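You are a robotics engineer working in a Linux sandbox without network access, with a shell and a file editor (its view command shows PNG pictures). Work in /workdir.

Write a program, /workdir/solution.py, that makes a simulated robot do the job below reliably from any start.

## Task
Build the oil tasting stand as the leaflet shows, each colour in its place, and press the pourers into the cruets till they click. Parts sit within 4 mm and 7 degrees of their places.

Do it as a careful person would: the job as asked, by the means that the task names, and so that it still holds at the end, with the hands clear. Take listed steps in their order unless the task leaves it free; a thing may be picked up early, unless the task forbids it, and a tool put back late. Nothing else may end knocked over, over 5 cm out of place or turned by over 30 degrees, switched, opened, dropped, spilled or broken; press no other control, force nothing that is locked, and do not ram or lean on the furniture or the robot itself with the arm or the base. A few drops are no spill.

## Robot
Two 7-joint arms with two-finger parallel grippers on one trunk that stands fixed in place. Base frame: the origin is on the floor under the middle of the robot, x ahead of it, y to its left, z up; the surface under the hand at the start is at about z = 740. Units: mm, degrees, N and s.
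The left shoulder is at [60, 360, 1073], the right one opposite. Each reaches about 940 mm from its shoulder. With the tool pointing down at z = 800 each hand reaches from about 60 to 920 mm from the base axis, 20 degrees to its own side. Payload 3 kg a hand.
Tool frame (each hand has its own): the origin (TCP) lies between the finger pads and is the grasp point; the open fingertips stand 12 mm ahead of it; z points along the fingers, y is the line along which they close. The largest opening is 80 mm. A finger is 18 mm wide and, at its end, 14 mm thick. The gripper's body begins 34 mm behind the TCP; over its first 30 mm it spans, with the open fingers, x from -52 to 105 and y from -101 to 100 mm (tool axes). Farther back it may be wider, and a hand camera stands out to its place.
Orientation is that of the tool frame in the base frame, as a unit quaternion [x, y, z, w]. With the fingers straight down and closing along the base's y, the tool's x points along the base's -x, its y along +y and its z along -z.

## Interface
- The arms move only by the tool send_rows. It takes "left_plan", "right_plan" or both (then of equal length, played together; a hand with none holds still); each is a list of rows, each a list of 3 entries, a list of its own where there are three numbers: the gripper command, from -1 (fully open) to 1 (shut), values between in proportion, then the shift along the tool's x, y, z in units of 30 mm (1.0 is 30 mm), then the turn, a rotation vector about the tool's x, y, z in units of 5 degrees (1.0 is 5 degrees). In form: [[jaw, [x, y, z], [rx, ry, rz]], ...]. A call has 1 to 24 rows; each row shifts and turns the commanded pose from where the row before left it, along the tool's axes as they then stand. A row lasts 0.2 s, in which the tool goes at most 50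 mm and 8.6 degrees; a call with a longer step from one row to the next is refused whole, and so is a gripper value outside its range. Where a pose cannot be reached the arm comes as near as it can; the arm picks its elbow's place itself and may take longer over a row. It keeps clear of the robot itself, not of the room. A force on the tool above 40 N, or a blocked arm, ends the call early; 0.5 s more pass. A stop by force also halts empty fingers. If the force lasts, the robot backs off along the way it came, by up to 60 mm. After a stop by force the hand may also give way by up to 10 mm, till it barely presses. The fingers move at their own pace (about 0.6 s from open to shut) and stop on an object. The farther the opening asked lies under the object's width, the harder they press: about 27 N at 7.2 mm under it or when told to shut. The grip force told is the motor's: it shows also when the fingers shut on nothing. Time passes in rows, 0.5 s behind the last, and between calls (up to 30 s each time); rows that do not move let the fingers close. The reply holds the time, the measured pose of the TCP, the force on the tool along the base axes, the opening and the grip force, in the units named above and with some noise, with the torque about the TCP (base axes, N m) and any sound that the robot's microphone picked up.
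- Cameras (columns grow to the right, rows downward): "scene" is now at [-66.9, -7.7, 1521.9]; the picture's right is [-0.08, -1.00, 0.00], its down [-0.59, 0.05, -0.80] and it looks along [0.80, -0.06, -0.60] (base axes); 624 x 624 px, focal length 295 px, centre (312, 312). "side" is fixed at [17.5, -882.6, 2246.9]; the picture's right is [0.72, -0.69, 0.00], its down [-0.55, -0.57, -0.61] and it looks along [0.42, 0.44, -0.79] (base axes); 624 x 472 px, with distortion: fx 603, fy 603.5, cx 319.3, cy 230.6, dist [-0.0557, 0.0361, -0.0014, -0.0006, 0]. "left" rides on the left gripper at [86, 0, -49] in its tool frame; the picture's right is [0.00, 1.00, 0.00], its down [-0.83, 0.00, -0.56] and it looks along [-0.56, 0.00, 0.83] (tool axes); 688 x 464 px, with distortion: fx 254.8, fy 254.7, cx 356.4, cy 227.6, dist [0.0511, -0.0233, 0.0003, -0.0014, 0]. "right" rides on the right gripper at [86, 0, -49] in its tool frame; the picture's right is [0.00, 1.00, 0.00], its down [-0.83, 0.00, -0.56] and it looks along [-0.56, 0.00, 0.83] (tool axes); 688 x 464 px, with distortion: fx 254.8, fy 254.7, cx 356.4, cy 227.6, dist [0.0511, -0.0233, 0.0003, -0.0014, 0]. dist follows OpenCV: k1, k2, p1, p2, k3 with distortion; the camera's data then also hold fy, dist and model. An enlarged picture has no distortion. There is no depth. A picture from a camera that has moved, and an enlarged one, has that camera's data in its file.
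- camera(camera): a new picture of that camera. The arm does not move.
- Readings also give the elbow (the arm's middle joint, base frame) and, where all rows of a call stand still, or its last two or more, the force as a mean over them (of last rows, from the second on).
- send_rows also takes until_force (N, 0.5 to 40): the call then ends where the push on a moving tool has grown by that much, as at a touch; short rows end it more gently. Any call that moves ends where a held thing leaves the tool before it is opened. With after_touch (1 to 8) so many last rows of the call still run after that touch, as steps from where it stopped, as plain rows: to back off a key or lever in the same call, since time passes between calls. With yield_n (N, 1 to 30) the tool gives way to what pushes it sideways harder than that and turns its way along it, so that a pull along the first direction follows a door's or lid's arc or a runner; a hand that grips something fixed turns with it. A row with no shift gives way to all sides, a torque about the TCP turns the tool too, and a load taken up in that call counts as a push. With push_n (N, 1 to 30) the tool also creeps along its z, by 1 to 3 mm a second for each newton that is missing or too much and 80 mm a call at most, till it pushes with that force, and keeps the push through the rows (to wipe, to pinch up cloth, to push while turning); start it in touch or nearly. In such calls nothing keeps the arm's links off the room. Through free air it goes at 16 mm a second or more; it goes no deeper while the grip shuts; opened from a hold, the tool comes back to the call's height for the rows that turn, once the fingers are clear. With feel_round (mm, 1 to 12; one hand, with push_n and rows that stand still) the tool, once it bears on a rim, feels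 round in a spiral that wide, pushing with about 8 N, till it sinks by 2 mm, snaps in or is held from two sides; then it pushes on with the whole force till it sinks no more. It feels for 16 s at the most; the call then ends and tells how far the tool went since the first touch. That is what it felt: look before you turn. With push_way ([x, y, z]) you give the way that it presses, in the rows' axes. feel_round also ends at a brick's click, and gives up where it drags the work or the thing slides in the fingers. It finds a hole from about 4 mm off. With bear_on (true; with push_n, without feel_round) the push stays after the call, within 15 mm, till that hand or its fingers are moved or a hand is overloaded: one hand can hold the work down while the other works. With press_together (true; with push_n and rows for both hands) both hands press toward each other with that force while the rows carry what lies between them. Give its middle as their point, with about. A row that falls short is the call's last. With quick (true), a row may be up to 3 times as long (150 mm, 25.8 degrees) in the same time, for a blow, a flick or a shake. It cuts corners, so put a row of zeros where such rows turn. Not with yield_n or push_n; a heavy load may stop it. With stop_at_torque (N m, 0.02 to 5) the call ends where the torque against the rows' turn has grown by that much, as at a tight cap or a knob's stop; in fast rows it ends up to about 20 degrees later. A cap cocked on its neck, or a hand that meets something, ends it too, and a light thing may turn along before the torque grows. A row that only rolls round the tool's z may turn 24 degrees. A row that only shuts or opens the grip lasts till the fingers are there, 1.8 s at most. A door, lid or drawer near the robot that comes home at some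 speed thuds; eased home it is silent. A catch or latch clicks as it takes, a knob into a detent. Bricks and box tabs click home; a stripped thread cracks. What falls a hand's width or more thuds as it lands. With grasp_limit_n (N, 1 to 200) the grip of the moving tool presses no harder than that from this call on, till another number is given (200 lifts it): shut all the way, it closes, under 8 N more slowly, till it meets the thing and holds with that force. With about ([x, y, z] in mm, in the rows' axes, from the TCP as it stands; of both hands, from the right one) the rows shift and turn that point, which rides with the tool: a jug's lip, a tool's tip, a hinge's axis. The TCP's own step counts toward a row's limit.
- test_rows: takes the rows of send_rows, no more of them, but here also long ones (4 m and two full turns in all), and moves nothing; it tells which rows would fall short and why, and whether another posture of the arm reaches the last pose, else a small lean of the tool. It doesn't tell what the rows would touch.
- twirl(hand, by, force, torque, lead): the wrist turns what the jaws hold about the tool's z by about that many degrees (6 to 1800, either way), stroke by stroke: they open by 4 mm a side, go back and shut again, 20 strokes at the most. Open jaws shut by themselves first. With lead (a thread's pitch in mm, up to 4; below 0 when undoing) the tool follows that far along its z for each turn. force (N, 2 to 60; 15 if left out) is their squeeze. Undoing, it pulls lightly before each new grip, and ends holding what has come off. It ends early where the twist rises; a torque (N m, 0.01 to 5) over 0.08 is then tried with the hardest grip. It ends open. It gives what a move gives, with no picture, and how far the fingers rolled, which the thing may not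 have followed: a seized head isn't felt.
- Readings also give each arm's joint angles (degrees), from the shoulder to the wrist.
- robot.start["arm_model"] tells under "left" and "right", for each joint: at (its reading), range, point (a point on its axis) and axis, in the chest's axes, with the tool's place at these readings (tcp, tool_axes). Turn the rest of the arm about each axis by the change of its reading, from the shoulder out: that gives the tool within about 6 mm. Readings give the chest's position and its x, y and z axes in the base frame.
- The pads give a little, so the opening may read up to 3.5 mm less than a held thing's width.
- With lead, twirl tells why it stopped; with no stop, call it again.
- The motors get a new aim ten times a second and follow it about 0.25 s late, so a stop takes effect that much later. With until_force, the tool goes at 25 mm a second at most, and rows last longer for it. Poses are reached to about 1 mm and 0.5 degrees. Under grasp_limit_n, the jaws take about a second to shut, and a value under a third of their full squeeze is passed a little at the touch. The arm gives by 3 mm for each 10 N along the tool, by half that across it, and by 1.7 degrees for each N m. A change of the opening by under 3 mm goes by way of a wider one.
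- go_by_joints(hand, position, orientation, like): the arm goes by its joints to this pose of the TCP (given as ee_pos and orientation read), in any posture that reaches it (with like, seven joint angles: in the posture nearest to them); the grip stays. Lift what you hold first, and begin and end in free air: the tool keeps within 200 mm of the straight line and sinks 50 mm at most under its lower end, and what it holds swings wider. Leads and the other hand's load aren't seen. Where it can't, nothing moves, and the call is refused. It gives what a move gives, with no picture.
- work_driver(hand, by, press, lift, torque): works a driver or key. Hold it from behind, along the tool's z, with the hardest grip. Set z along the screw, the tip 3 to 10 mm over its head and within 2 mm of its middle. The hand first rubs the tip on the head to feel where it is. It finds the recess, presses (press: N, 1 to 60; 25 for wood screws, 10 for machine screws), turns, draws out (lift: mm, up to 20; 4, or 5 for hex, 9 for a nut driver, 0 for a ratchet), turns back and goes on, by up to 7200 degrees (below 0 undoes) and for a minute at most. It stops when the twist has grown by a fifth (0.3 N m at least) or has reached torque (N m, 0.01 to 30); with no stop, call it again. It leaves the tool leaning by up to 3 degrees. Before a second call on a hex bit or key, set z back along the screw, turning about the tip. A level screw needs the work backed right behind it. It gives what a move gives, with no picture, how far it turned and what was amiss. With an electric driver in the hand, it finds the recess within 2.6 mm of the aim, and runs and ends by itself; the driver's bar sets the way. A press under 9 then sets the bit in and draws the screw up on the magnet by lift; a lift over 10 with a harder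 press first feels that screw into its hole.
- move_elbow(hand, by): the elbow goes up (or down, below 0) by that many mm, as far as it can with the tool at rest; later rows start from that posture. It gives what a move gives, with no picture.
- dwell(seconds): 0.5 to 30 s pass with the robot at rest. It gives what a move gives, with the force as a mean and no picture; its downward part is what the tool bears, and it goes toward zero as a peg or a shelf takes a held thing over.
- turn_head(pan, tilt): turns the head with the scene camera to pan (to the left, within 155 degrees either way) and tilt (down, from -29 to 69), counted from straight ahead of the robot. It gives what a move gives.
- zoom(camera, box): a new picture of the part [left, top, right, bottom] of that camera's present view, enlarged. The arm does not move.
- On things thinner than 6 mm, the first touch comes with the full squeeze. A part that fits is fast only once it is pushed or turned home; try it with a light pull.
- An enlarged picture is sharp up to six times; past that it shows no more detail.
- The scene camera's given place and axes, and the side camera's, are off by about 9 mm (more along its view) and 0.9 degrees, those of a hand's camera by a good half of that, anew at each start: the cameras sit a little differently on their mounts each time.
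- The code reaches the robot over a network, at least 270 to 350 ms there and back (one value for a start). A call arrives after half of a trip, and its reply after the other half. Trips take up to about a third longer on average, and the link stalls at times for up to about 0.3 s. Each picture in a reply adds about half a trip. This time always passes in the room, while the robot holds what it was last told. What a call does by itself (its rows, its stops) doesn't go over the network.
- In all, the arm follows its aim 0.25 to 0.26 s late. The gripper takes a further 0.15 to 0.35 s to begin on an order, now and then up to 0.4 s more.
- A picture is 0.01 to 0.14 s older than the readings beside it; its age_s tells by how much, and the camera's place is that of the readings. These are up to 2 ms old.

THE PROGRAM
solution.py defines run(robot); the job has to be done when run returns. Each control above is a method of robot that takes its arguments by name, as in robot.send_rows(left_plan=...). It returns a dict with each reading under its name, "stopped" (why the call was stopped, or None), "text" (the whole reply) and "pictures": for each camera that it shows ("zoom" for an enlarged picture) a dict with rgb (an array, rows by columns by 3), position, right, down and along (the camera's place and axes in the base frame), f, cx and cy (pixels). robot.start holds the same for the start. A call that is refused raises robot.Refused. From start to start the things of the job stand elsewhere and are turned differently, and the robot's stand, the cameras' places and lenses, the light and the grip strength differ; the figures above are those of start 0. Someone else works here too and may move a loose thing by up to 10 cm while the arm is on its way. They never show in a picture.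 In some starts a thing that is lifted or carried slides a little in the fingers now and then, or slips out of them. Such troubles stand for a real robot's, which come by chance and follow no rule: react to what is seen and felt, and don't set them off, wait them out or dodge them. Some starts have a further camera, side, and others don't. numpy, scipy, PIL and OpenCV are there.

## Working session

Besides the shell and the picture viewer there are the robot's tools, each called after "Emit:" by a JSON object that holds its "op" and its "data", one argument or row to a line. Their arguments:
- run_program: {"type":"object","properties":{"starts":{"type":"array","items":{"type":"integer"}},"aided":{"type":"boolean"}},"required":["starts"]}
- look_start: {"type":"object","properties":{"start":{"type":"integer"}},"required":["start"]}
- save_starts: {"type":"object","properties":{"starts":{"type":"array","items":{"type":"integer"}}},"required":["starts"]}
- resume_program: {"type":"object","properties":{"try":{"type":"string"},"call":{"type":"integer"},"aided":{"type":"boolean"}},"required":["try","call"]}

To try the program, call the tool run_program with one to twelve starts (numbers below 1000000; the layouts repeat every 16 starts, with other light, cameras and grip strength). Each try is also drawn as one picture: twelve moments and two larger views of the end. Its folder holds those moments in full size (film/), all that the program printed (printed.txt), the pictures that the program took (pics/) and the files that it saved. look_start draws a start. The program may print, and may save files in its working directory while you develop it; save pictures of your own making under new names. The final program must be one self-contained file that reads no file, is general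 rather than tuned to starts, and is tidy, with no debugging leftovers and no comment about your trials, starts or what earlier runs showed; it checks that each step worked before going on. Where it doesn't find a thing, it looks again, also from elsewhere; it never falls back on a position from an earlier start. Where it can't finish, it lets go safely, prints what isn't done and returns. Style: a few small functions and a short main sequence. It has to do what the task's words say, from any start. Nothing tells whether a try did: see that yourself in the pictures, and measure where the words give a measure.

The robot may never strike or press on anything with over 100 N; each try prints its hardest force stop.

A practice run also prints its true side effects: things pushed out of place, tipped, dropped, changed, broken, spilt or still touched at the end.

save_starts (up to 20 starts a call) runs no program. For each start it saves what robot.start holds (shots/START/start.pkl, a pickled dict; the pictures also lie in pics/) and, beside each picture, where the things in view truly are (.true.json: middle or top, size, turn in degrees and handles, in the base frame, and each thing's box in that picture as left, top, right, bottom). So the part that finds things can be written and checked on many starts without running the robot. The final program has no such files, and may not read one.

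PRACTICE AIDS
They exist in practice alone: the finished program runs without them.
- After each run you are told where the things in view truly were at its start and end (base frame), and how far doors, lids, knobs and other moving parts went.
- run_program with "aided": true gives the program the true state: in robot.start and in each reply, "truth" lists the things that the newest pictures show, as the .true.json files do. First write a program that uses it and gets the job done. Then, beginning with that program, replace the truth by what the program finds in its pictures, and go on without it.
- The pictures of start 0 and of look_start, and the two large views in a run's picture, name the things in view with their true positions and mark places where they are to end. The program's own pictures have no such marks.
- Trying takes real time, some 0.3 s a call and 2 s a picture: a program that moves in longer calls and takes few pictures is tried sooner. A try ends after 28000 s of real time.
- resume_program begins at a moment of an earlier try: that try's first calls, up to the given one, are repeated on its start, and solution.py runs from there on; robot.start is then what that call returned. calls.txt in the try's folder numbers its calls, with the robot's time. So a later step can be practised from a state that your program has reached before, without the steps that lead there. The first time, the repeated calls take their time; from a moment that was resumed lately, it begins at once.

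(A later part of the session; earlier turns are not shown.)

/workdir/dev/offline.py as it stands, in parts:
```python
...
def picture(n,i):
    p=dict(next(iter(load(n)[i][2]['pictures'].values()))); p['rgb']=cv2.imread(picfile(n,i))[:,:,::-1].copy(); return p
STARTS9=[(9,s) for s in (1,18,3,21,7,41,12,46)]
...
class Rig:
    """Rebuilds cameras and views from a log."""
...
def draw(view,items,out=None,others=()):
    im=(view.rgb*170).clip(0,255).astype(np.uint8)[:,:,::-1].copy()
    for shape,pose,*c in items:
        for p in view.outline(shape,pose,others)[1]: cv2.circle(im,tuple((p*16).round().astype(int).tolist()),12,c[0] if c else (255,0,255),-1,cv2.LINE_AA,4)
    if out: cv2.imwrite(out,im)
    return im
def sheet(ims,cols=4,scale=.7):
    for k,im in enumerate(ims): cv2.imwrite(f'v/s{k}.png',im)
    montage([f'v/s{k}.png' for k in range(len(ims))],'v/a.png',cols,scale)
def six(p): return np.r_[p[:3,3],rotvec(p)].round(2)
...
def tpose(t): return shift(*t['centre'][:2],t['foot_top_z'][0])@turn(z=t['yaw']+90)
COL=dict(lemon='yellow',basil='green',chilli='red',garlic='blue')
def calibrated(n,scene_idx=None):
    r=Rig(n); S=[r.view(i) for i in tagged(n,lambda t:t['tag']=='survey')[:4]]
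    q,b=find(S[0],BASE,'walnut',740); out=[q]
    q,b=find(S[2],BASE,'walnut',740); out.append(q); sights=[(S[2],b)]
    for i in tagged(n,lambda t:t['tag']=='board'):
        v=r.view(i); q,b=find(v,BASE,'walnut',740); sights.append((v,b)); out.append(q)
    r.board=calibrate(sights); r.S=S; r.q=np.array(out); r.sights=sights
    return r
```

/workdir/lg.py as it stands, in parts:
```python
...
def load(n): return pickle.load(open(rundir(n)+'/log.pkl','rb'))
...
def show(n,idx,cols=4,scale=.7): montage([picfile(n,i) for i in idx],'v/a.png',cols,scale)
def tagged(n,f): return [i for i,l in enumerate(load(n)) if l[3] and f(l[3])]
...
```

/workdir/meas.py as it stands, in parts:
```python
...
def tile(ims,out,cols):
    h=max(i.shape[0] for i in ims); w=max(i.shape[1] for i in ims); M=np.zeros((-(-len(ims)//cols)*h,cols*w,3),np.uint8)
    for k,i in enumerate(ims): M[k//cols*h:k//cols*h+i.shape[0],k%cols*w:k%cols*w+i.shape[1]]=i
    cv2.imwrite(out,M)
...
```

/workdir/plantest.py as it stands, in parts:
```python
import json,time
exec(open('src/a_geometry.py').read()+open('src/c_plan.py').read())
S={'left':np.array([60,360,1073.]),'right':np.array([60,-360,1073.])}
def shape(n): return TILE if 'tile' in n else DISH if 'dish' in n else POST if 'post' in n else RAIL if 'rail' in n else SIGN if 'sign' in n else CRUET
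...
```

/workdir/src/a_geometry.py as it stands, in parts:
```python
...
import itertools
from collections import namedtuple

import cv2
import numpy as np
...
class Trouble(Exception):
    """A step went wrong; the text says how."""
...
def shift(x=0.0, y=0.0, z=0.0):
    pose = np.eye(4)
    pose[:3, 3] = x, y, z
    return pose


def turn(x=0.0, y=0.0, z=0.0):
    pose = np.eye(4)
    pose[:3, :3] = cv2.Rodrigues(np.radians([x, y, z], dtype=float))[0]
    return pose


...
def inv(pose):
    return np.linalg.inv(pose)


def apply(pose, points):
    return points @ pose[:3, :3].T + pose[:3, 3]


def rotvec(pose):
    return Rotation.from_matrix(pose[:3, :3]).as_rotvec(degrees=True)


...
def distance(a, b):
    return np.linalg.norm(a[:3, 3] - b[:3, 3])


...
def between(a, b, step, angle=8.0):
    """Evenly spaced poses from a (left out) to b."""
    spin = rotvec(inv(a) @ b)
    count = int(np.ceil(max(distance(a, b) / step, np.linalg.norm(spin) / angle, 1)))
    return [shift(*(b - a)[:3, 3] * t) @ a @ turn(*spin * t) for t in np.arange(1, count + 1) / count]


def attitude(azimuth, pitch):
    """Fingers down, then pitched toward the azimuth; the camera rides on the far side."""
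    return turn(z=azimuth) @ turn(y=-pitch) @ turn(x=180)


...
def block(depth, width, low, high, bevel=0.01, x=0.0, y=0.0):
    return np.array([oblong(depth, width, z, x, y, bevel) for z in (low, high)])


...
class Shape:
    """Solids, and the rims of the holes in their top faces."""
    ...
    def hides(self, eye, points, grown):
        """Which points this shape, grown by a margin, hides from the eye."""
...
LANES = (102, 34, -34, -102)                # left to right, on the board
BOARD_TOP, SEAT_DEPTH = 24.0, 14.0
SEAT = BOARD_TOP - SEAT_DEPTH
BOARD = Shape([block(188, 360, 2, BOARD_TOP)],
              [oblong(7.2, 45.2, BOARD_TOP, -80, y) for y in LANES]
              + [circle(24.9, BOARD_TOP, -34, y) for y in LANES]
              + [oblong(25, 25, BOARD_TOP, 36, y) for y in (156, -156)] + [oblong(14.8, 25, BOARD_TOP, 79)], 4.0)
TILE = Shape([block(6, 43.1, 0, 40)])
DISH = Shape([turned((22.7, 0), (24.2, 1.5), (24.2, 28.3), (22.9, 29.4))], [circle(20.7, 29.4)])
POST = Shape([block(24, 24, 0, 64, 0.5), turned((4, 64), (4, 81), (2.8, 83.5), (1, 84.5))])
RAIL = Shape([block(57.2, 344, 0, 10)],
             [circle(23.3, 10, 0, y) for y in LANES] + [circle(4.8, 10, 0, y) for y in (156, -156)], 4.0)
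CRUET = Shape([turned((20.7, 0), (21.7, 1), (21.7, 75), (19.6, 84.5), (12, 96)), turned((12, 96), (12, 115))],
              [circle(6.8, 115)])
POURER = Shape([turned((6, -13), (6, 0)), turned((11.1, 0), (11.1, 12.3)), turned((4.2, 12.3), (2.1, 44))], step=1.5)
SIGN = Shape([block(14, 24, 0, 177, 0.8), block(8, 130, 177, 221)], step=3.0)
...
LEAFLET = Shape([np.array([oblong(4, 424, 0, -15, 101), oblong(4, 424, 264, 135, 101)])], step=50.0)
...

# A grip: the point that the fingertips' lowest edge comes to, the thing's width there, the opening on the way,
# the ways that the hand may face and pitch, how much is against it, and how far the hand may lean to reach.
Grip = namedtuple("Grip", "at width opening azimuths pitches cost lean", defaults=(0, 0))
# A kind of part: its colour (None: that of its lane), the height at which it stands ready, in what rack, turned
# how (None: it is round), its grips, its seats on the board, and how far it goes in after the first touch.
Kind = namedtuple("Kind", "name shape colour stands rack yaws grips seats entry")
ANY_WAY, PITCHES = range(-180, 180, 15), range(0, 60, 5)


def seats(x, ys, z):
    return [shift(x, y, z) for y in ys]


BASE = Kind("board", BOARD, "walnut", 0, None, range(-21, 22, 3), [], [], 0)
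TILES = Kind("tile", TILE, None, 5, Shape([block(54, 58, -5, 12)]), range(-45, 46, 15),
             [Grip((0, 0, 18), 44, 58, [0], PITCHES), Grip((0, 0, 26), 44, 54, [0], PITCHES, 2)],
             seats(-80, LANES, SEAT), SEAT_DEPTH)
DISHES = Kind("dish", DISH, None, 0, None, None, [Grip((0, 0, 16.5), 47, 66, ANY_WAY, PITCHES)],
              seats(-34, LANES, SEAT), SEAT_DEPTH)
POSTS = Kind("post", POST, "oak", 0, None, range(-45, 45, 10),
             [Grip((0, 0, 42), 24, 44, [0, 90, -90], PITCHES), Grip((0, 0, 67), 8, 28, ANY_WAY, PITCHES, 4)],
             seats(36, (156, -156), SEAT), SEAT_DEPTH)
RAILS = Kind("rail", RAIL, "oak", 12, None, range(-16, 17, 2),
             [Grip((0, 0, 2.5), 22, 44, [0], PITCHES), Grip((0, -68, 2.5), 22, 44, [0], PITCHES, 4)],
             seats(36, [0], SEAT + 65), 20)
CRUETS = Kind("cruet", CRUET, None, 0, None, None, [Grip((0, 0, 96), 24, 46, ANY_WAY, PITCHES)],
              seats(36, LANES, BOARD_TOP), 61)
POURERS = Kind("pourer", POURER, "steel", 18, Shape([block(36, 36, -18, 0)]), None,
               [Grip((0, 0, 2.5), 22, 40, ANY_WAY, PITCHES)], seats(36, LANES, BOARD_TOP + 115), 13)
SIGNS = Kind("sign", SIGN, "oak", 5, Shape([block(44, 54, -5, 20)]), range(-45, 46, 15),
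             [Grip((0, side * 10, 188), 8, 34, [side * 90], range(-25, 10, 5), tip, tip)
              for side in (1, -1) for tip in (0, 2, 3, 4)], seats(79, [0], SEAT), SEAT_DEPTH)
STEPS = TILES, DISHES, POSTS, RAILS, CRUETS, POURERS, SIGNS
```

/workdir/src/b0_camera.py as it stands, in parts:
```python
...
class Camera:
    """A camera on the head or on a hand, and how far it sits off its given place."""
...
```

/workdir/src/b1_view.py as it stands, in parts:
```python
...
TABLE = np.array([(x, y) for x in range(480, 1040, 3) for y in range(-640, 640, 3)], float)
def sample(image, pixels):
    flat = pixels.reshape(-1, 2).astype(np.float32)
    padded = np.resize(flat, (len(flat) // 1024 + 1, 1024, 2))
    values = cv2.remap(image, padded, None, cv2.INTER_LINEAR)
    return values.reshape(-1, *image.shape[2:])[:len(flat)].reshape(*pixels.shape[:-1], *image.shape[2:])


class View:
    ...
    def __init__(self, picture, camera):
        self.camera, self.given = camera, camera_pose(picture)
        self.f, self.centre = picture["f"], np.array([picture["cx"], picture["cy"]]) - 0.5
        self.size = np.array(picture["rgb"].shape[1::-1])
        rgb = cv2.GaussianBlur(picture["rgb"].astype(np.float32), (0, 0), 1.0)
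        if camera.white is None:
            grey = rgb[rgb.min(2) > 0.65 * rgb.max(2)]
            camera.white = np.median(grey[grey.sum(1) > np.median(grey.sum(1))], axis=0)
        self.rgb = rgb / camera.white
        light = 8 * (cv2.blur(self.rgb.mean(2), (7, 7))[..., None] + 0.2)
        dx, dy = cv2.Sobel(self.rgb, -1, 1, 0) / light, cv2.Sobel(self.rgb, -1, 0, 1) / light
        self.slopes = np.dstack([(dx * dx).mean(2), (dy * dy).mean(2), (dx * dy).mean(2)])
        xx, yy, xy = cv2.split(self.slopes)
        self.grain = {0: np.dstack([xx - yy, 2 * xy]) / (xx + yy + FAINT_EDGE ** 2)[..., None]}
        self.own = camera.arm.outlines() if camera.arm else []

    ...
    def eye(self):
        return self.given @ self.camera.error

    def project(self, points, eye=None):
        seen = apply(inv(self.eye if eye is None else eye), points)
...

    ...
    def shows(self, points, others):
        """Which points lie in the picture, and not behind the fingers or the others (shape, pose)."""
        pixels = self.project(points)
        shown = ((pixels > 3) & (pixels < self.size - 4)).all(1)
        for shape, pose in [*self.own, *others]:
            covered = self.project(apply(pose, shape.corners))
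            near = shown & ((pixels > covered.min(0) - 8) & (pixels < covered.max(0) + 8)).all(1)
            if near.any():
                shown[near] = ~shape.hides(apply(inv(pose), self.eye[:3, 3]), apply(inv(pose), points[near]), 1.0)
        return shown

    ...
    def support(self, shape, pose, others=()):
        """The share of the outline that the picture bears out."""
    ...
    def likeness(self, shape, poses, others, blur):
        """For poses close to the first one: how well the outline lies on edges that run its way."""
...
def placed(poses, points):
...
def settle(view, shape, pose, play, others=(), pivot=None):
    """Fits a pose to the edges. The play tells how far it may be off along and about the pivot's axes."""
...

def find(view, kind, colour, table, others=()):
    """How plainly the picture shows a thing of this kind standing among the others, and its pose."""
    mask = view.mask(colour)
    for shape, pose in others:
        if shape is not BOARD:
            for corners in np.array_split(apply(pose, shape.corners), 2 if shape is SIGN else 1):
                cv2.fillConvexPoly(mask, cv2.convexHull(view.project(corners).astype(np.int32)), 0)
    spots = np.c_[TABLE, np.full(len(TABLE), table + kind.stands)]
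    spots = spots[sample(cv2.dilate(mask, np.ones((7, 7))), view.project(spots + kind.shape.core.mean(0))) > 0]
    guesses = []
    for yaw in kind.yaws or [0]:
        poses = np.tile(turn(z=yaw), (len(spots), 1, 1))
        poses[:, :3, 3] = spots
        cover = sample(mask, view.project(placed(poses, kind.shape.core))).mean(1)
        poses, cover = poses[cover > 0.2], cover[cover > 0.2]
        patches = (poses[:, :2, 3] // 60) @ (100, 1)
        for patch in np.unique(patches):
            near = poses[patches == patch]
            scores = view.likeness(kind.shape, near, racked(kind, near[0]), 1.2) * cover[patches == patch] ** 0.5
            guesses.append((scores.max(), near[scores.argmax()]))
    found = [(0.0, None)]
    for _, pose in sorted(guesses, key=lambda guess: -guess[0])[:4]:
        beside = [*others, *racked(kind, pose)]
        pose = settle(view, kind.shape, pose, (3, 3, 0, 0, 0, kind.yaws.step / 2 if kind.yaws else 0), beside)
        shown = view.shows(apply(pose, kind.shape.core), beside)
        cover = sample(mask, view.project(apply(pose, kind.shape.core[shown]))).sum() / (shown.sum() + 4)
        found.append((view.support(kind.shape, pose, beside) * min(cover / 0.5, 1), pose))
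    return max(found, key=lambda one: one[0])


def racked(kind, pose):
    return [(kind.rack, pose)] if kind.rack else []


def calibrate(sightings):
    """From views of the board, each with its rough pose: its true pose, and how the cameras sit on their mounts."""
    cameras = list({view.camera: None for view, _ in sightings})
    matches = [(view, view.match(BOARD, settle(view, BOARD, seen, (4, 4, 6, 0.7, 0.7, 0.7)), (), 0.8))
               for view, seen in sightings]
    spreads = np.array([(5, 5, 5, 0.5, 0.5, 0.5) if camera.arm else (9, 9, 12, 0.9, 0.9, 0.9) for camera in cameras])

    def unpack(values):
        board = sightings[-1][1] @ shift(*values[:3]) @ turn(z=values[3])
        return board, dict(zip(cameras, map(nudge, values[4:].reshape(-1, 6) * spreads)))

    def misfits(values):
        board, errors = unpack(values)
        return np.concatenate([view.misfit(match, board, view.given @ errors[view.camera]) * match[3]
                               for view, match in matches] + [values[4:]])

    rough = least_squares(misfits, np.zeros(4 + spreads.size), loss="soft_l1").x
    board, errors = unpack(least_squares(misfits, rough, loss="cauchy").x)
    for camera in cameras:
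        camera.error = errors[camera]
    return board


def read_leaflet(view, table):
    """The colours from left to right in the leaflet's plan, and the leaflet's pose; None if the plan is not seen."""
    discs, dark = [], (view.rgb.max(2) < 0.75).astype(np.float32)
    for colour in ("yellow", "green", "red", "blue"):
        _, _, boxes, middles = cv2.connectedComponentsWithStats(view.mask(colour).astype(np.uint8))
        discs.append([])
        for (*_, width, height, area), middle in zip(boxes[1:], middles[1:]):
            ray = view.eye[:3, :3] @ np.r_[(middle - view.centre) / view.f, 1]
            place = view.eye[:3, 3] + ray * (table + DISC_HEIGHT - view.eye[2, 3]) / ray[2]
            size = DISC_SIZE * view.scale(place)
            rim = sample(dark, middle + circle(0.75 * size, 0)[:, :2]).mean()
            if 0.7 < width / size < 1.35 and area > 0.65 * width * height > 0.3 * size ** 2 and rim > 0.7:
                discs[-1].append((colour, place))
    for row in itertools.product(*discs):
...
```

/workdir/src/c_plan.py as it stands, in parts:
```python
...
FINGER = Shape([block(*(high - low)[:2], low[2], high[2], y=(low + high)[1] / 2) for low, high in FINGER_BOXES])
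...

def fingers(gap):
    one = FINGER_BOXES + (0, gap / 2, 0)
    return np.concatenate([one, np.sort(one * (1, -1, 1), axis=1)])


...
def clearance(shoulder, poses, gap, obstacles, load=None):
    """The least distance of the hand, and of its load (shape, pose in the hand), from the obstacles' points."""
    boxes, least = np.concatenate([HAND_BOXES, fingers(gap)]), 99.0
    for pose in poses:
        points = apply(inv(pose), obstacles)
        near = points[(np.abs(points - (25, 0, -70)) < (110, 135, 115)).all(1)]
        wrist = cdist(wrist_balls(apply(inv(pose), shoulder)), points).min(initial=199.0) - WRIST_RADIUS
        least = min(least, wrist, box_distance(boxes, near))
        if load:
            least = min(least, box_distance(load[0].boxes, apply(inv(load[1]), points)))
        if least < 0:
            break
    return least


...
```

```bash
cd /workdir && python3 - <<'E'
import re
p='src/a_geometry.py'; s=open(p).read()
s=s.replace("from collections import namedtuple\n","from collections import namedtuple\nfrom dataclasses import dataclass\n")
a=s.index("# A grip:")
s=s[:a]+'''# A grip: the point that the fingertips' lowest edge comes to, the thing's width there, the opening on the way,
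# the ways that the hand may face and pitch, how much is against it, and how far it tips the thing to reach it.
Grip = namedtuple("Grip", "at width opening azimuths pitches cost tip", defaults=(0, 0))
# A kind of part: its colour (None: that of its lane), the height at which it stands ready, in what rack, turned
# how (None: it is round), its grips, its seats on the board, and how far it goes in after the first touch.
Kind = namedtuple("Kind", "name shape colour stands rack yaws grips seats entry")
ANY_WAY, PITCHES = range(-180, 180, 15), range(0, 60, 5)


def seats(x, ys, z):
    return [shift(x, y, z) for y in ys]


BASE = Kind("board", BOARD, "walnut", 0, None, range(-21, 22, 3), [], [], 0)
TILES = Kind("tile", TILE, None, 5, Shape([block(54, 58, -5, 12)]), range(-45, 46, 15),
             [Grip((0, 0, 19), 44, 58, [0], PITCHES), Grip((0, 0, 26), 44, 54, [0], PITCHES, 2)],
             seats(-80, LANES, SEAT), SEAT_DEPTH)
DISHES = Kind("dish", DISH, None, 0, None, None, [Grip((0, 0, 17), 47, 66, ANY_WAY, PITCHES)],
              seats(-34, LANES, SEAT), SEAT_DEPTH)
POSTS = Kind("post", POST, "oak", 0, None, range(-45, 45, 10),
             [Grip((0, 0, 42), 24, 44, [0, 90, -90], PITCHES), Grip((0, 0, 67), 8, 28, ANY_WAY, PITCHES, 4)],
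             seats(36, (156, -156), SEAT), SEAT_DEPTH)
RAILS = Kind("rail", RAIL, "oak", 12, None, range(-16, 17, 2),
             [Grip((0, 0, 1), 22, 44, [0], PITCHES), Grip((0, -68, 1), 22, 44, [0], PITCHES, 4)],
             seats(36, [0], SEAT + 64), 20)
CRUETS = Kind("cruet", CRUET, None, 0, None, None, [Grip((0, 0, 97), 24, 46, ANY_WAY, PITCHES)],
              seats(36, LANES, BOARD_TOP), 60)
POURERS = Kind("pourer", POURER, "steel", 18, Shape([block(36, 36, -18, 0)]), None,
               [Grip((0, 0, 3), 22, 40, ANY_WAY, PITCHES)], seats(36, LANES, BOARD_TOP + 115), 13)
SIGNS = Kind("sign", SIGN, "oak", 5, Shape([block(44, 54, -5, 20)]), range(-45, 46, 15),
             [Grip((0, side * 10, 190), 8, 38, [side * 90], range(-25, 10, 5), tip, tip)
              for side in (1, -1) for tip in (0, 2, 3, 4)], seats(79, [0], SEAT), SEAT_DEPTH)
STEPS = TILES, DISHES, POSTS, RAILS, CRUETS, POURERS, SIGNS


@dataclass(eq=False)
class Thing:
    """Something on the table. A part has a kind; once it is built in, it also has the number of its seat."""
    shape: Shape
    pose: np.ndarray = None
    colour: str = None
    kind: Kind = None
    seat: int = None

    def __str__(self):
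        return f"{self.colour} {self.kind.name}"
'''
open(p,'w').write(s)

p='src/b1_view.py'; s=open(p).read()
s=s.replace('''        """Which points lie in the picture, and not behind the fingers or the others (shape, pose)."""''','''        """Which points lie in the picture, and not behind the fingers or the other things."""''')
s=s.replace('''        for shape, pose in [*self.own, *others]:
            covered = self.project(apply(pose, shape.corners))
            near = shown & ((pixels > covered.min(0) - 8) & (pixels < covered.max(0) + 8)).all(1)
            if near.any():
                shown[near] = ~shape.hides(apply(inv(pose), self.eye[:3, 3]), apply(inv(pose), points[near]), 1.0)
''','''        for other in [*self.fingers, *others]:
            covered, back = self.project(apply(other.pose, other.shape.corners)), inv(other.pose)
            near = shown & ((pixels > covered.min(0) - 8) & (pixels < covered.max(0) + 8)).all(1)
            if near.any():
                shown[near] = ~other.shape.hides(apply(back, self.eye[:3, 3]), apply(back, points[near]), 1.0)
''')
s=s.replace("self.own = camera.arm.outlines() if camera.arm else []","self.fingers = camera.arm.fingers() if camera.arm else []")
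a=s.index("def find(view"); b=s.index("def calibrate(")
s=s[:a]+'''def racked(kind, pose):
    return [Thing(kind.rack, pose)] if kind.rack else []


def guesses(view, mask, kind, table):
    """The few poses in which a part that stands ready would best explain the picture."""
    spots = np.c_[TABLE, np.full(len(TABLE), table + kind.stands)]
    spots = spots[sample(cv2.dilate(mask, np.ones((7, 7))), view.project(spots + kind.shape.core.mean(0))) > 0]
    best = {}
    for yaw in kind.yaws or [0]:
        poses = np.tile(turn(z=yaw), (len(spots), 1, 1))
        poses[:, :3, 3] = spots
        cover = sample(mask, view.project(placed(poses, kind.shape.core))).mean(1)
        poses, cover = poses[cover > 0.2], cover[cover > 0.2]
        patches = (poses[:, :2, 3] // 45) @ (100, 1)
        for patch in np.unique(patches):
            near = poses[patches == patch]
            scores = view.likeness(kind.shape, near, racked(kind, near[0]), 1.2) * cover[patches == patch] ** 0.5
            best[scores.max()] = near[scores.argmax()]
    return [best[score] for score in sorted(best, reverse=True)[:4]]


def filled(view, mask, shape, pose, others):
    """How fully the colour's mask fills what should show of a shape; 1 also where none of it should show."""
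    core = apply(pose, shape.core)
    core = core[view.shows(core, others)]
    return min((2 * sample(mask, view.project(core)).sum() + 4) / (len(core) + 4), 1)


def find(views, part, table, others=()):
    """How plainly the pictures show a part standing ready among the others, and its pose."""
    kind, masks = part.kind, [view.mask(part.colour) for view in views]
    for view, mask in zip(views, masks):
        for twin in (other for other in others if other.colour == part.colour):
            for box in twin.shape.boxes:
                corners = apply(twin.pose, np.array(list(itertools.product(*box.T))))
                cv2.fillConvexPoly(mask, cv2.convexHull(view.project(corners).astype(np.int32)), 0)
    found = [(0.0, None)]
    for view, mask in zip(views, masks):
        for pose in guesses(view, mask, kind, table):
            beside = [*others, *racked(kind, pose)]
            colour = min(filled(*seen, kind.shape, pose, beside) for seen in zip(views, masks))
            if colour > max(0.35, *(quality for quality, _ in found)):
                pose = settle(view, kind.shape, pose, (3, 3, 0, 0, 0, kind.yaws.step / 2 if kind.yaws else 0), beside)
                found.append((view.support(kind.shape, pose, beside) * colour, pose))
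    return max(found, key=lambda one: one[0])


'''+s[b:]
open(p,'w').write(s)
E
cat > src/d_arm.py <<'E'


# ---------------------------------------------------------------- the arms

WIDE_OPEN, SHUT = 80.0, 0.0


class Arm:
    """One arm: what it last read, its camera, and the part that it carries."""

    def __init__(self, robot, side):
        self.robot, self.side, self.outward = robot, side, 1 if side == "left" else -1
        chest = np.array(robot.start["chest position"])
        self.shoulder = chest + (60, 360 * self.outward, 0) @ np.array(robot.start["chest axes"])
        self.rest = shift(*self.shoulder + (500, 60 * self.outward, -25)) @ attitude(0, 25)
        self.opening, self.heard, self.load, self.hold = WIDE_OPEN, "", None, None
        self.read(robot.start)
        self.camera = Camera(robot, side, robot.start["pictures"][side], self)

    def read(self, reply):
        self.pose = shift(*reply[self.side + "_ee_pos"])
        self.pose[:3, :3] = Rotation.from_quat(reply[self.side + "_orientation"]).as_matrix()
        self.gap = reply[self.side + "_finger_gap"]
        self.heard += reply.get("heard") or ""
        if self.load:
            self.load.pose = self.pose @ self.hold

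    def carry(self, part, pose):
        """Notes that the part lies in the fingers, at this pose."""
        self.load, self.hold, part.pose = part, inv(self.pose) @ pose, pose

    def fingers(self):
        return [Thing(FINGER, self.pose @ turn(z=half) @ shift(y=self.gap / 2)) for half in (0, 180)]

    def play(self, poses, **options):
        """Sends the hand through the poses. Returns why it stopped early, or None."""
        steps = [inv(a) @ b for a, b in zip([self.pose] + poses, poses)]
        rows = [[1 - 2 * self.opening / WIDE_OPEN, (step[:3, 3] / 30).tolist(), (rotvec(step) / 5).tolist()]
                for step in steps]
        for first in range(0, len(rows), 24):
            reply = self.robot.send_rows(**{self.side + "_plan": rows[first:first + 24]}, **options)
            self.read(reply)
            if self.load and self.gap < 3:
                lost, self.load.pose, self.load = self.load, None, None
                raise Trouble(f"the {lost} is no longer in the fingers")
            if reply["stopped"]:
                return reply["stopped"]
        return None

    def go(self, *goals):
        """Moves through free air by way of the goals, and comes to rest at the last."""
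        for _ in range(3):
            legs = [between(a, b, 25 if self.load else 40) + [b] for a, b in zip((self.pose,) + goals, goals)]
            stopped = self.play(sum(legs, []) + [goals[-1]])
            if stopped:
                raise Trouble(f"the {self.side} arm was stopped: {stopped}")
            goals = goals[-1:]
            if distance(self.pose, goals[0]) < 2 and np.linalg.norm(rotvec(inv(self.pose) @ goals[0])) < 0.9:
                return

    def slide(self, by, step, **options):
        """Shifts the hand in a straight line. Returns why it stopped early, or None."""
        goal = shift(*by) @ self.pose
        return self.play(between(self.pose, goal, step) + [goal], **options)

    def press(self, force, rows, **options):
        """Pushes straight down."""
        self.play([self.pose] * rows, push_n=force, push_way=(-self.pose[2, :3]).tolist(), **options)

    def grip(self, opening):
        self.opening = min(opening, WIDE_OPEN)
        if opening > SHUT:
            self.load = None
        self.play([self.pose])
E
python3 - <<'E'
p='/workdir/src/c_plan.py'; s=open(p).read()
s=s.replace("def fingers(gap):","def finger_boxes(gap):").replace("fingers(gap)])","finger_boxes(gap)])")
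open(p,'w').write(s)
E
cat > dev/t_survey.py <<'E'
from offline import *
for n in STARTS9[int(sys.argv[1])::2]:
    t0=time.time(); r=calibrated(n); b=r.board; table=b[2,3]; T=r.L[0][2]['truth']+[t for l in r.L for t in l[2].get('truth',[])]
    V=r.S[1:]+[r.view(i) for i in tagged(n,lambda t:t['tag']=='over')]
    print(n,six(b),round(time.time()-t0))
    lf=read_leaflet(r.S[2],table)
    others=[Thing(BOARD,b),Thing(LEAFLET,lf[1])]; line=''; t0=time.time()
    for kind in(RAILS,SIGNS,CRUETS,DISHES,POSTS,TILES,POURERS):
        for k in range(len(kind.seats)):
            c=kind.colour or list(COL.values())[k]; part=Thing(kind.shape,None,c,kind)
            q,p=find(V,part,table,others)
            if p is None: line+=f' {kind.name} NONE'; continue
            tr=[tpose(t) for t in T if t['name'].endswith(kind.name) and COL.get(t['name'].split()[0],c)==c] or [shift(x,190,758) for x in(610,666.7,723.3,780)]
            e=min(np.linalg.norm((t-p)[:2,3]) for t in tr)
            line+=f' {kind.name[:3]} {q:.2f} {e:.0f};'; part.pose=p; others+=[part]+racked(kind,p)
    ex=[f"{kind.name[:3]} {find(V,Thing(kind.shape,None,c,kind),table,others)[0]:.2f}" for kind,c in((POSTS,'oak'),(POURERS,'steel'),(CRUETS,'green'),(TILES,'yellow'),(DISHES,'yellow'),(DISHES,'green'),(TILES,'red'))]
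    print('  ',line,'EXTRA',ex,round(time.time()-t0),flush=True)
E
sed -i "s/find(S\[0\],BASE,'walnut',740)/find(S[:1],B,740)/; s/find(S\[2\],BASE,'walnut',740)/find(S[2:3],B,740)/; s/find(v,BASE,'walnut',740)/find([v],B,740)/; s/^def calibrated(n,scene_idx=None):/B=Thing(BOARD,None,'walnut',BASE)\ndef calibrated(n,scene_idx=None):/" dev/offline.py
export OMP_NUM_THREADS=1 OPENBLAS_NUM_THREADS=1; (python3 dev/t_survey.py 0 > v/o0.txt 2>&1 &) ; python3 dev/t_survey.py 1 > v/o1.txt 2>&1; sleep 8; cat v/o0.txt v/o1.txt
```

```text
(9, 1) [718.47 -50.31 738.68   0.     0.     0.1 ] 19
    rai 0.81 0; sig 0.65 1; cru 0.60 2; cru 0.61 1; cru 0.48 18; cru 0.47 5; dis 0.63 2; dis 0.68 3; dis 0.60 3; dis 0.62 2; pos 0.75 1; pos 0.72 0; til 0.74 1; til 0.65 1; til 0.68 1; til 0.65 1; pou 0.67 1; pou 0.66 2; pou 0.60 3; pou 0.57 2; EXTRA ['pos 0.49', 'pou 0.40', 'cru 0.15', 'til 0.56', 'dis 0.23', 'dis 0.16', 'til 0.48'] 32
(9, 3) [718.33 -50.21 739.01   0.     0.    -0.03] 22
    rai 0.82 1; sig 0.56 1; cru 0.42 1; cru 0.53 1; cru 0.58 1; cru 0.63 2; dis 0.64 1; dis 0.64 1; dis 0.69 1; dis 0.64 1; pos 0.86 2; pos 0.86 1; til 0.68 2; til 0.64 1; til 0.65 1; til 0.66 1; pou 0.70 1; pou 0.60 2; pou 0.53 0; pou 0.51 3; EXTRA ['pos 0.39', 'pou 0.29', 'cru 0.13', 'til 0.46', 'dis 0.24', 'dis 0.37', 'til 0.42'] 32
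(9, 7) [719.3  -50.36 738.5    0.     0.     0.03] 17
    rai 0.83 1; sig 0.72 0; cru 0.58 1; cru 0.50 1; cru 0.43 25; cru 0.58 1; dis 0.68 2; dis 0.70 2; dis 0.63 2; dis 0.66 2; pos 0.79 2; pos 0.78 2; til 0.64 1; til 0.54 585; til 0.64 1; til 0.65 1; pou 0.70 0; pou 0.59 1; pou 0.58 1; pou 0.23 30; EXTRA ['pos 0.47', 'pou 0.11', 'cru 0.14', 'til 0.39', 'dis 0.26', 'dis 0.36', 'til 0.36'] 32
(9, 12) [719.48 -50.58 737.98   0.     0.     0.06] 18
    rai 0.83 1; sig 0.66 1; cru 0.47 1; cru 0.43 1; cru 0.52 2; cru 0.62 1; dis 0.65 2; dis 0.65 3; dis 0.62 3; dis 0.62 3; pos 0.80 1; pos 0.70 1; til 0.64 1; til 0.65 2; til 0.65 1; til 0.64 1; pou 0.69 2; pou 0.69 1; pou 0.68 1; pou 0.65 1; EXTRA ['pos 0.51', 'pou 0.35', 'cru 0.10', 'til 0.46', 'dis 0.33', 'dis 0.19', 'til 0.43'] 28
(9, 18) [719.29 -50.85 738.37   0.     0.    -0.26] 21
    rai 0.84 1; sig 0.66 2; cru 0.52 3; cru 0.51 3; cru 0.48 4; cru 0.42 2; dis 0.69 2; dis 0.63 2; dis 0.58 3; dis 0.62 1; pos 0.76 3; pos 0.75 3; til 0.64 2; til 0.63 2; til 0.65 2; til 0.66 2; pou 0.68 1; pou 0.68 1; pou 0.60 2; pou 0.50 2; EXTRA ['pos 0.56', 'pou 0.47', 'cru 0.06', 'til 0.39', 'dis 0.31', 'dis 0.21', 'til 0.37'] 31
(9, 21) [718.77 -50.06 738.65   0.     0.     0.14] 22
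    rai 0.86 0; sig 0.75 1; cru 0.41 1; cru 0.33 566; cru 0.59 1; cru 0.52 1; dis 0.68 2; dis 0.22 225; dis 0.63 2; dis 0.65 2; pos 0.80 1; pos 0.80 2; til 0.66 1; til 0.70 1; til 0.66 1; til 0.66 1; pou 0.70 1; pou 0.70 2; pou 0.50 3; pou 0.32 407; EXTRA ['pos 0.43', 'pou 0.26', 'cru 0.55', 'til 0.56', 'dis 0.29', 'dis 0.24', 'til 0.38'] 30
(9, 41) [718.56 -50.28 738.53   0.     0.     0.1 ] 18
    rai 0.84 2; sig 0.68 0; cru 0.66 1; cru 0.52 1; cru 0.46 2; cru 0.58 1; dis 0.73 2; dis 0.66 2; dis 0.57 2; dis 0.63 2; pos 0.77 2; pos 0.77 1; til 0.64 0; til 0.40 459; til 0.65 1; til 0.66 1; pou 0.66 1; pou 0.63 2; pou 0.57 2; pou 0.53 3; EXTRA ['pos 0.53', 'pou 0.31', 'cru 0.15', 'til 0.58', 'dis 0.20', 'dis 0.19', 'til 0.39'] 30
(9, 46) [719.72 -50.59 738.08   0.     0.    -0.08] 18
    rai 0.86 1; sig 0.66 1; cru 0.36 2; cru 0.53 5; cru 0.51 2; cru 0.51 1; dis 0.65 2; dis 0.65 2; dis 0.58 3; dis 0.61 3; pos 0.84 2; pos 0.78 1; til 0.64 1; til 0.63 1; til 0.67 0; til 0.64 1; pou 0.53 0; pou 0.51 1; pou 0.36 652; pou 0.34 592; EXTRA ['pos 0.41', 'pou 0.34', 'cru 0.16', 'til 0.53', 'dis 0.25', 'dis 0.30', 'til 0.33'] 30
```

```bash
cd /workdir && cat >> dev/offline.py <<'E'
import pickle
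def cached(n):
    """Views of a run-9 start with a stored calibration."""
    f=f'/workdir/dev/cal_{n[1]}.pkl'
    if not os.path.exists(f):
        r=calibrated(n); pickle.dump((r.board,{k:(c.error,c.white) for k,c in r.cams.items()}),open(f,'wb'))
    r=Rig(n); r.board,cal=pickle.load(open(f,'rb'))
    for k,c in r.cams.items(): c.error,c.white=cal[k]
    r.V=[r.view(i) for i in tagged(n,lambda t:t['tag']=='survey')[1:4]+tagged(n,lambda t:t['tag']=='over')]
    r.T={(t['name'],round(t['centre'][0]/20),round(t['centre'][1]/20)):t for l in r.L for t in l[2].get('truth',[])}.values()
    return r
E
cat > dev/t_false.py <<'E'
from offline import *
ims=[]
for s in (21,7,46):
    r=cached((9,s)); b=r.board; table=b[2,3]; V=r.V
    others=[Thing(BOARD,b),Thing(LEAFLET,read_leaflet(V[1],table)[1])]; items=[]
    for kind in(RAILS,SIGNS,CRUETS,DISHES,POSTS,TILES,POURERS):
        for k in range(len(kind.seats)):
            c=kind.colour or list(COL.values())[k]; part=Thing(kind.shape,None,c,kind)
            q,p=find(V,part,table,others)
            if p is None: continue
            part.pose=p; others+=[part]+racked(kind,p); items.append((kind.shape,p))
    for kind,c in((POSTS,'oak'),(TILES,'yellow'),(TILES,'red'),(POURERS,'steel')):
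        q,p=find(V,Thing(kind.shape,None,c,kind),table,others); print(s,kind.name,c,round(q,2),p is not None and six(p)); 
        if p is not None: items.append((kind.shape,p,(255,255,0)))
    ims+=[draw(V[k],items) for k in (2,0,3)]
sheet(ims,3,.9)
E
export OMP_NUM_THREADS=1 OPENBLAS_NUM_THREADS=1; rm -f v/a.png; (python3 -c "
import sys; sys.path.insert(0,'dev')
from offline import *
for s in (1,18,3,41,12): cached((9,s))" &); python3 dev/t_false.py
```

```text
21 post oak 0.43 [1005.89 -241.29  738.65    0.      0.    -25.08]
21 tile yellow 0.56 [ 985.54 -137.19  743.65    0.      0.      0.48]
21 tile red 0.38 [ 981.98 -207.03  743.65    0.      0.     15.01]
21 pourer steel 0.26 [ 642.54 -460.63  756.65    0.      0.      0.  ]
7 post oak 0.47 [1043.99   22.38  738.5     0.      0.     15.91]
7 tile yellow 0.39 [1029.87   -0.96  743.5     0.      0.      7.83]
7 tile red 0.36 [1032.7   -56.28  743.5     0.      0.      9.32]
7 pourer steel 0.11 [703.   285.25 756.5    0.     0.     0.  ]
46 post oak 0.41 [1005.35  -55.36  738.08    0.      0.    -45.34]
46 tile yellow 0.53 [987.14 -57.21 743.08   0.     0.    -3.21]
46 tile red 0.33 [ 980.29 -100.12  743.08    0.      0.    -16.36]
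46 pourer steel 0.34 [778.81 189.5  756.08   0.     0.     0.  ]
```

View /workdir/v/a.png

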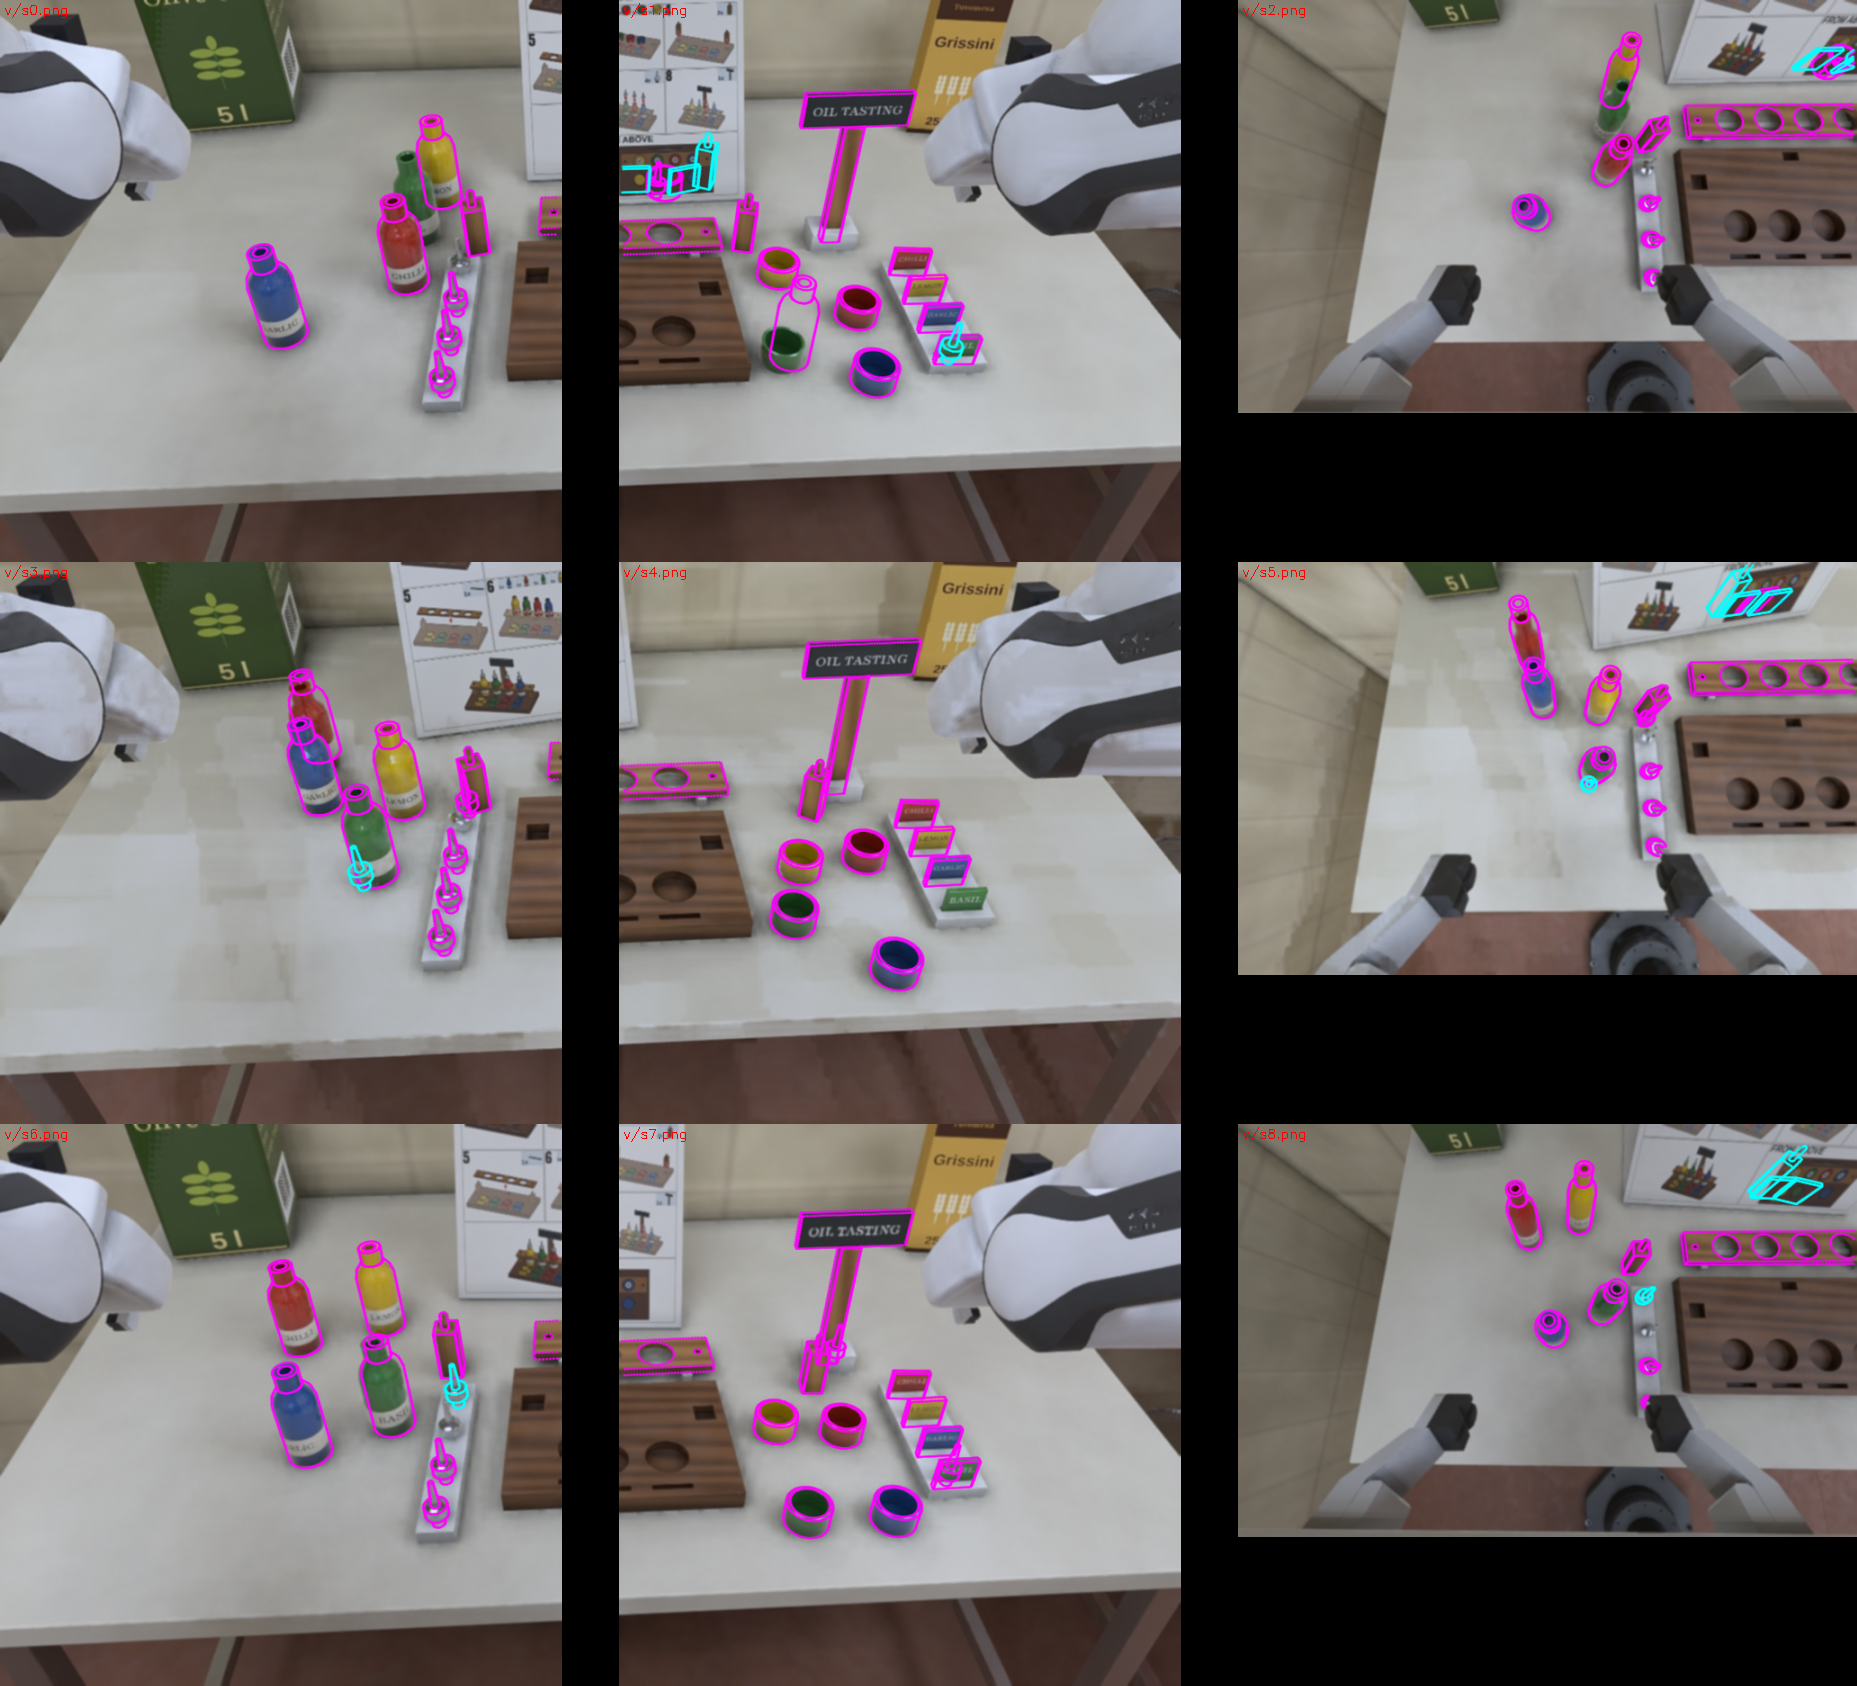

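```bash
cd /workdir && cat > dev/t_mask.py <<'E'
from offline import *
ims=[]
for s in (21,7,46,3):
    r=cached((9,s)); V=r.V
    for v in (V[2],V[3]):
        c=v.project(np.array([700,190,770.])).astype(int); h=110 if v is V[2] else 80
        sl=np.s_[max(c[1]-h,0):c[1]+h,max(c[0]-h//2,0):c[0]+h//2]
        im=(v.rgb*170).clip(0,255).astype(np.uint8)[:,:,::-1][sl]; m=(v.mask('steel')[sl]*255).astype(np.uint8)
        ims.append(cv2.resize(np.hstack([im,np.dstack([m]*3)]),(440,440)))
sheet(ims,4,1)
E
export OMP_NUM_THREADS=1 OPENBLAS_NUM_THREADS=1; rm -f v/a.png; python3 dev/t_mask.py
```

```text
(no output)
```

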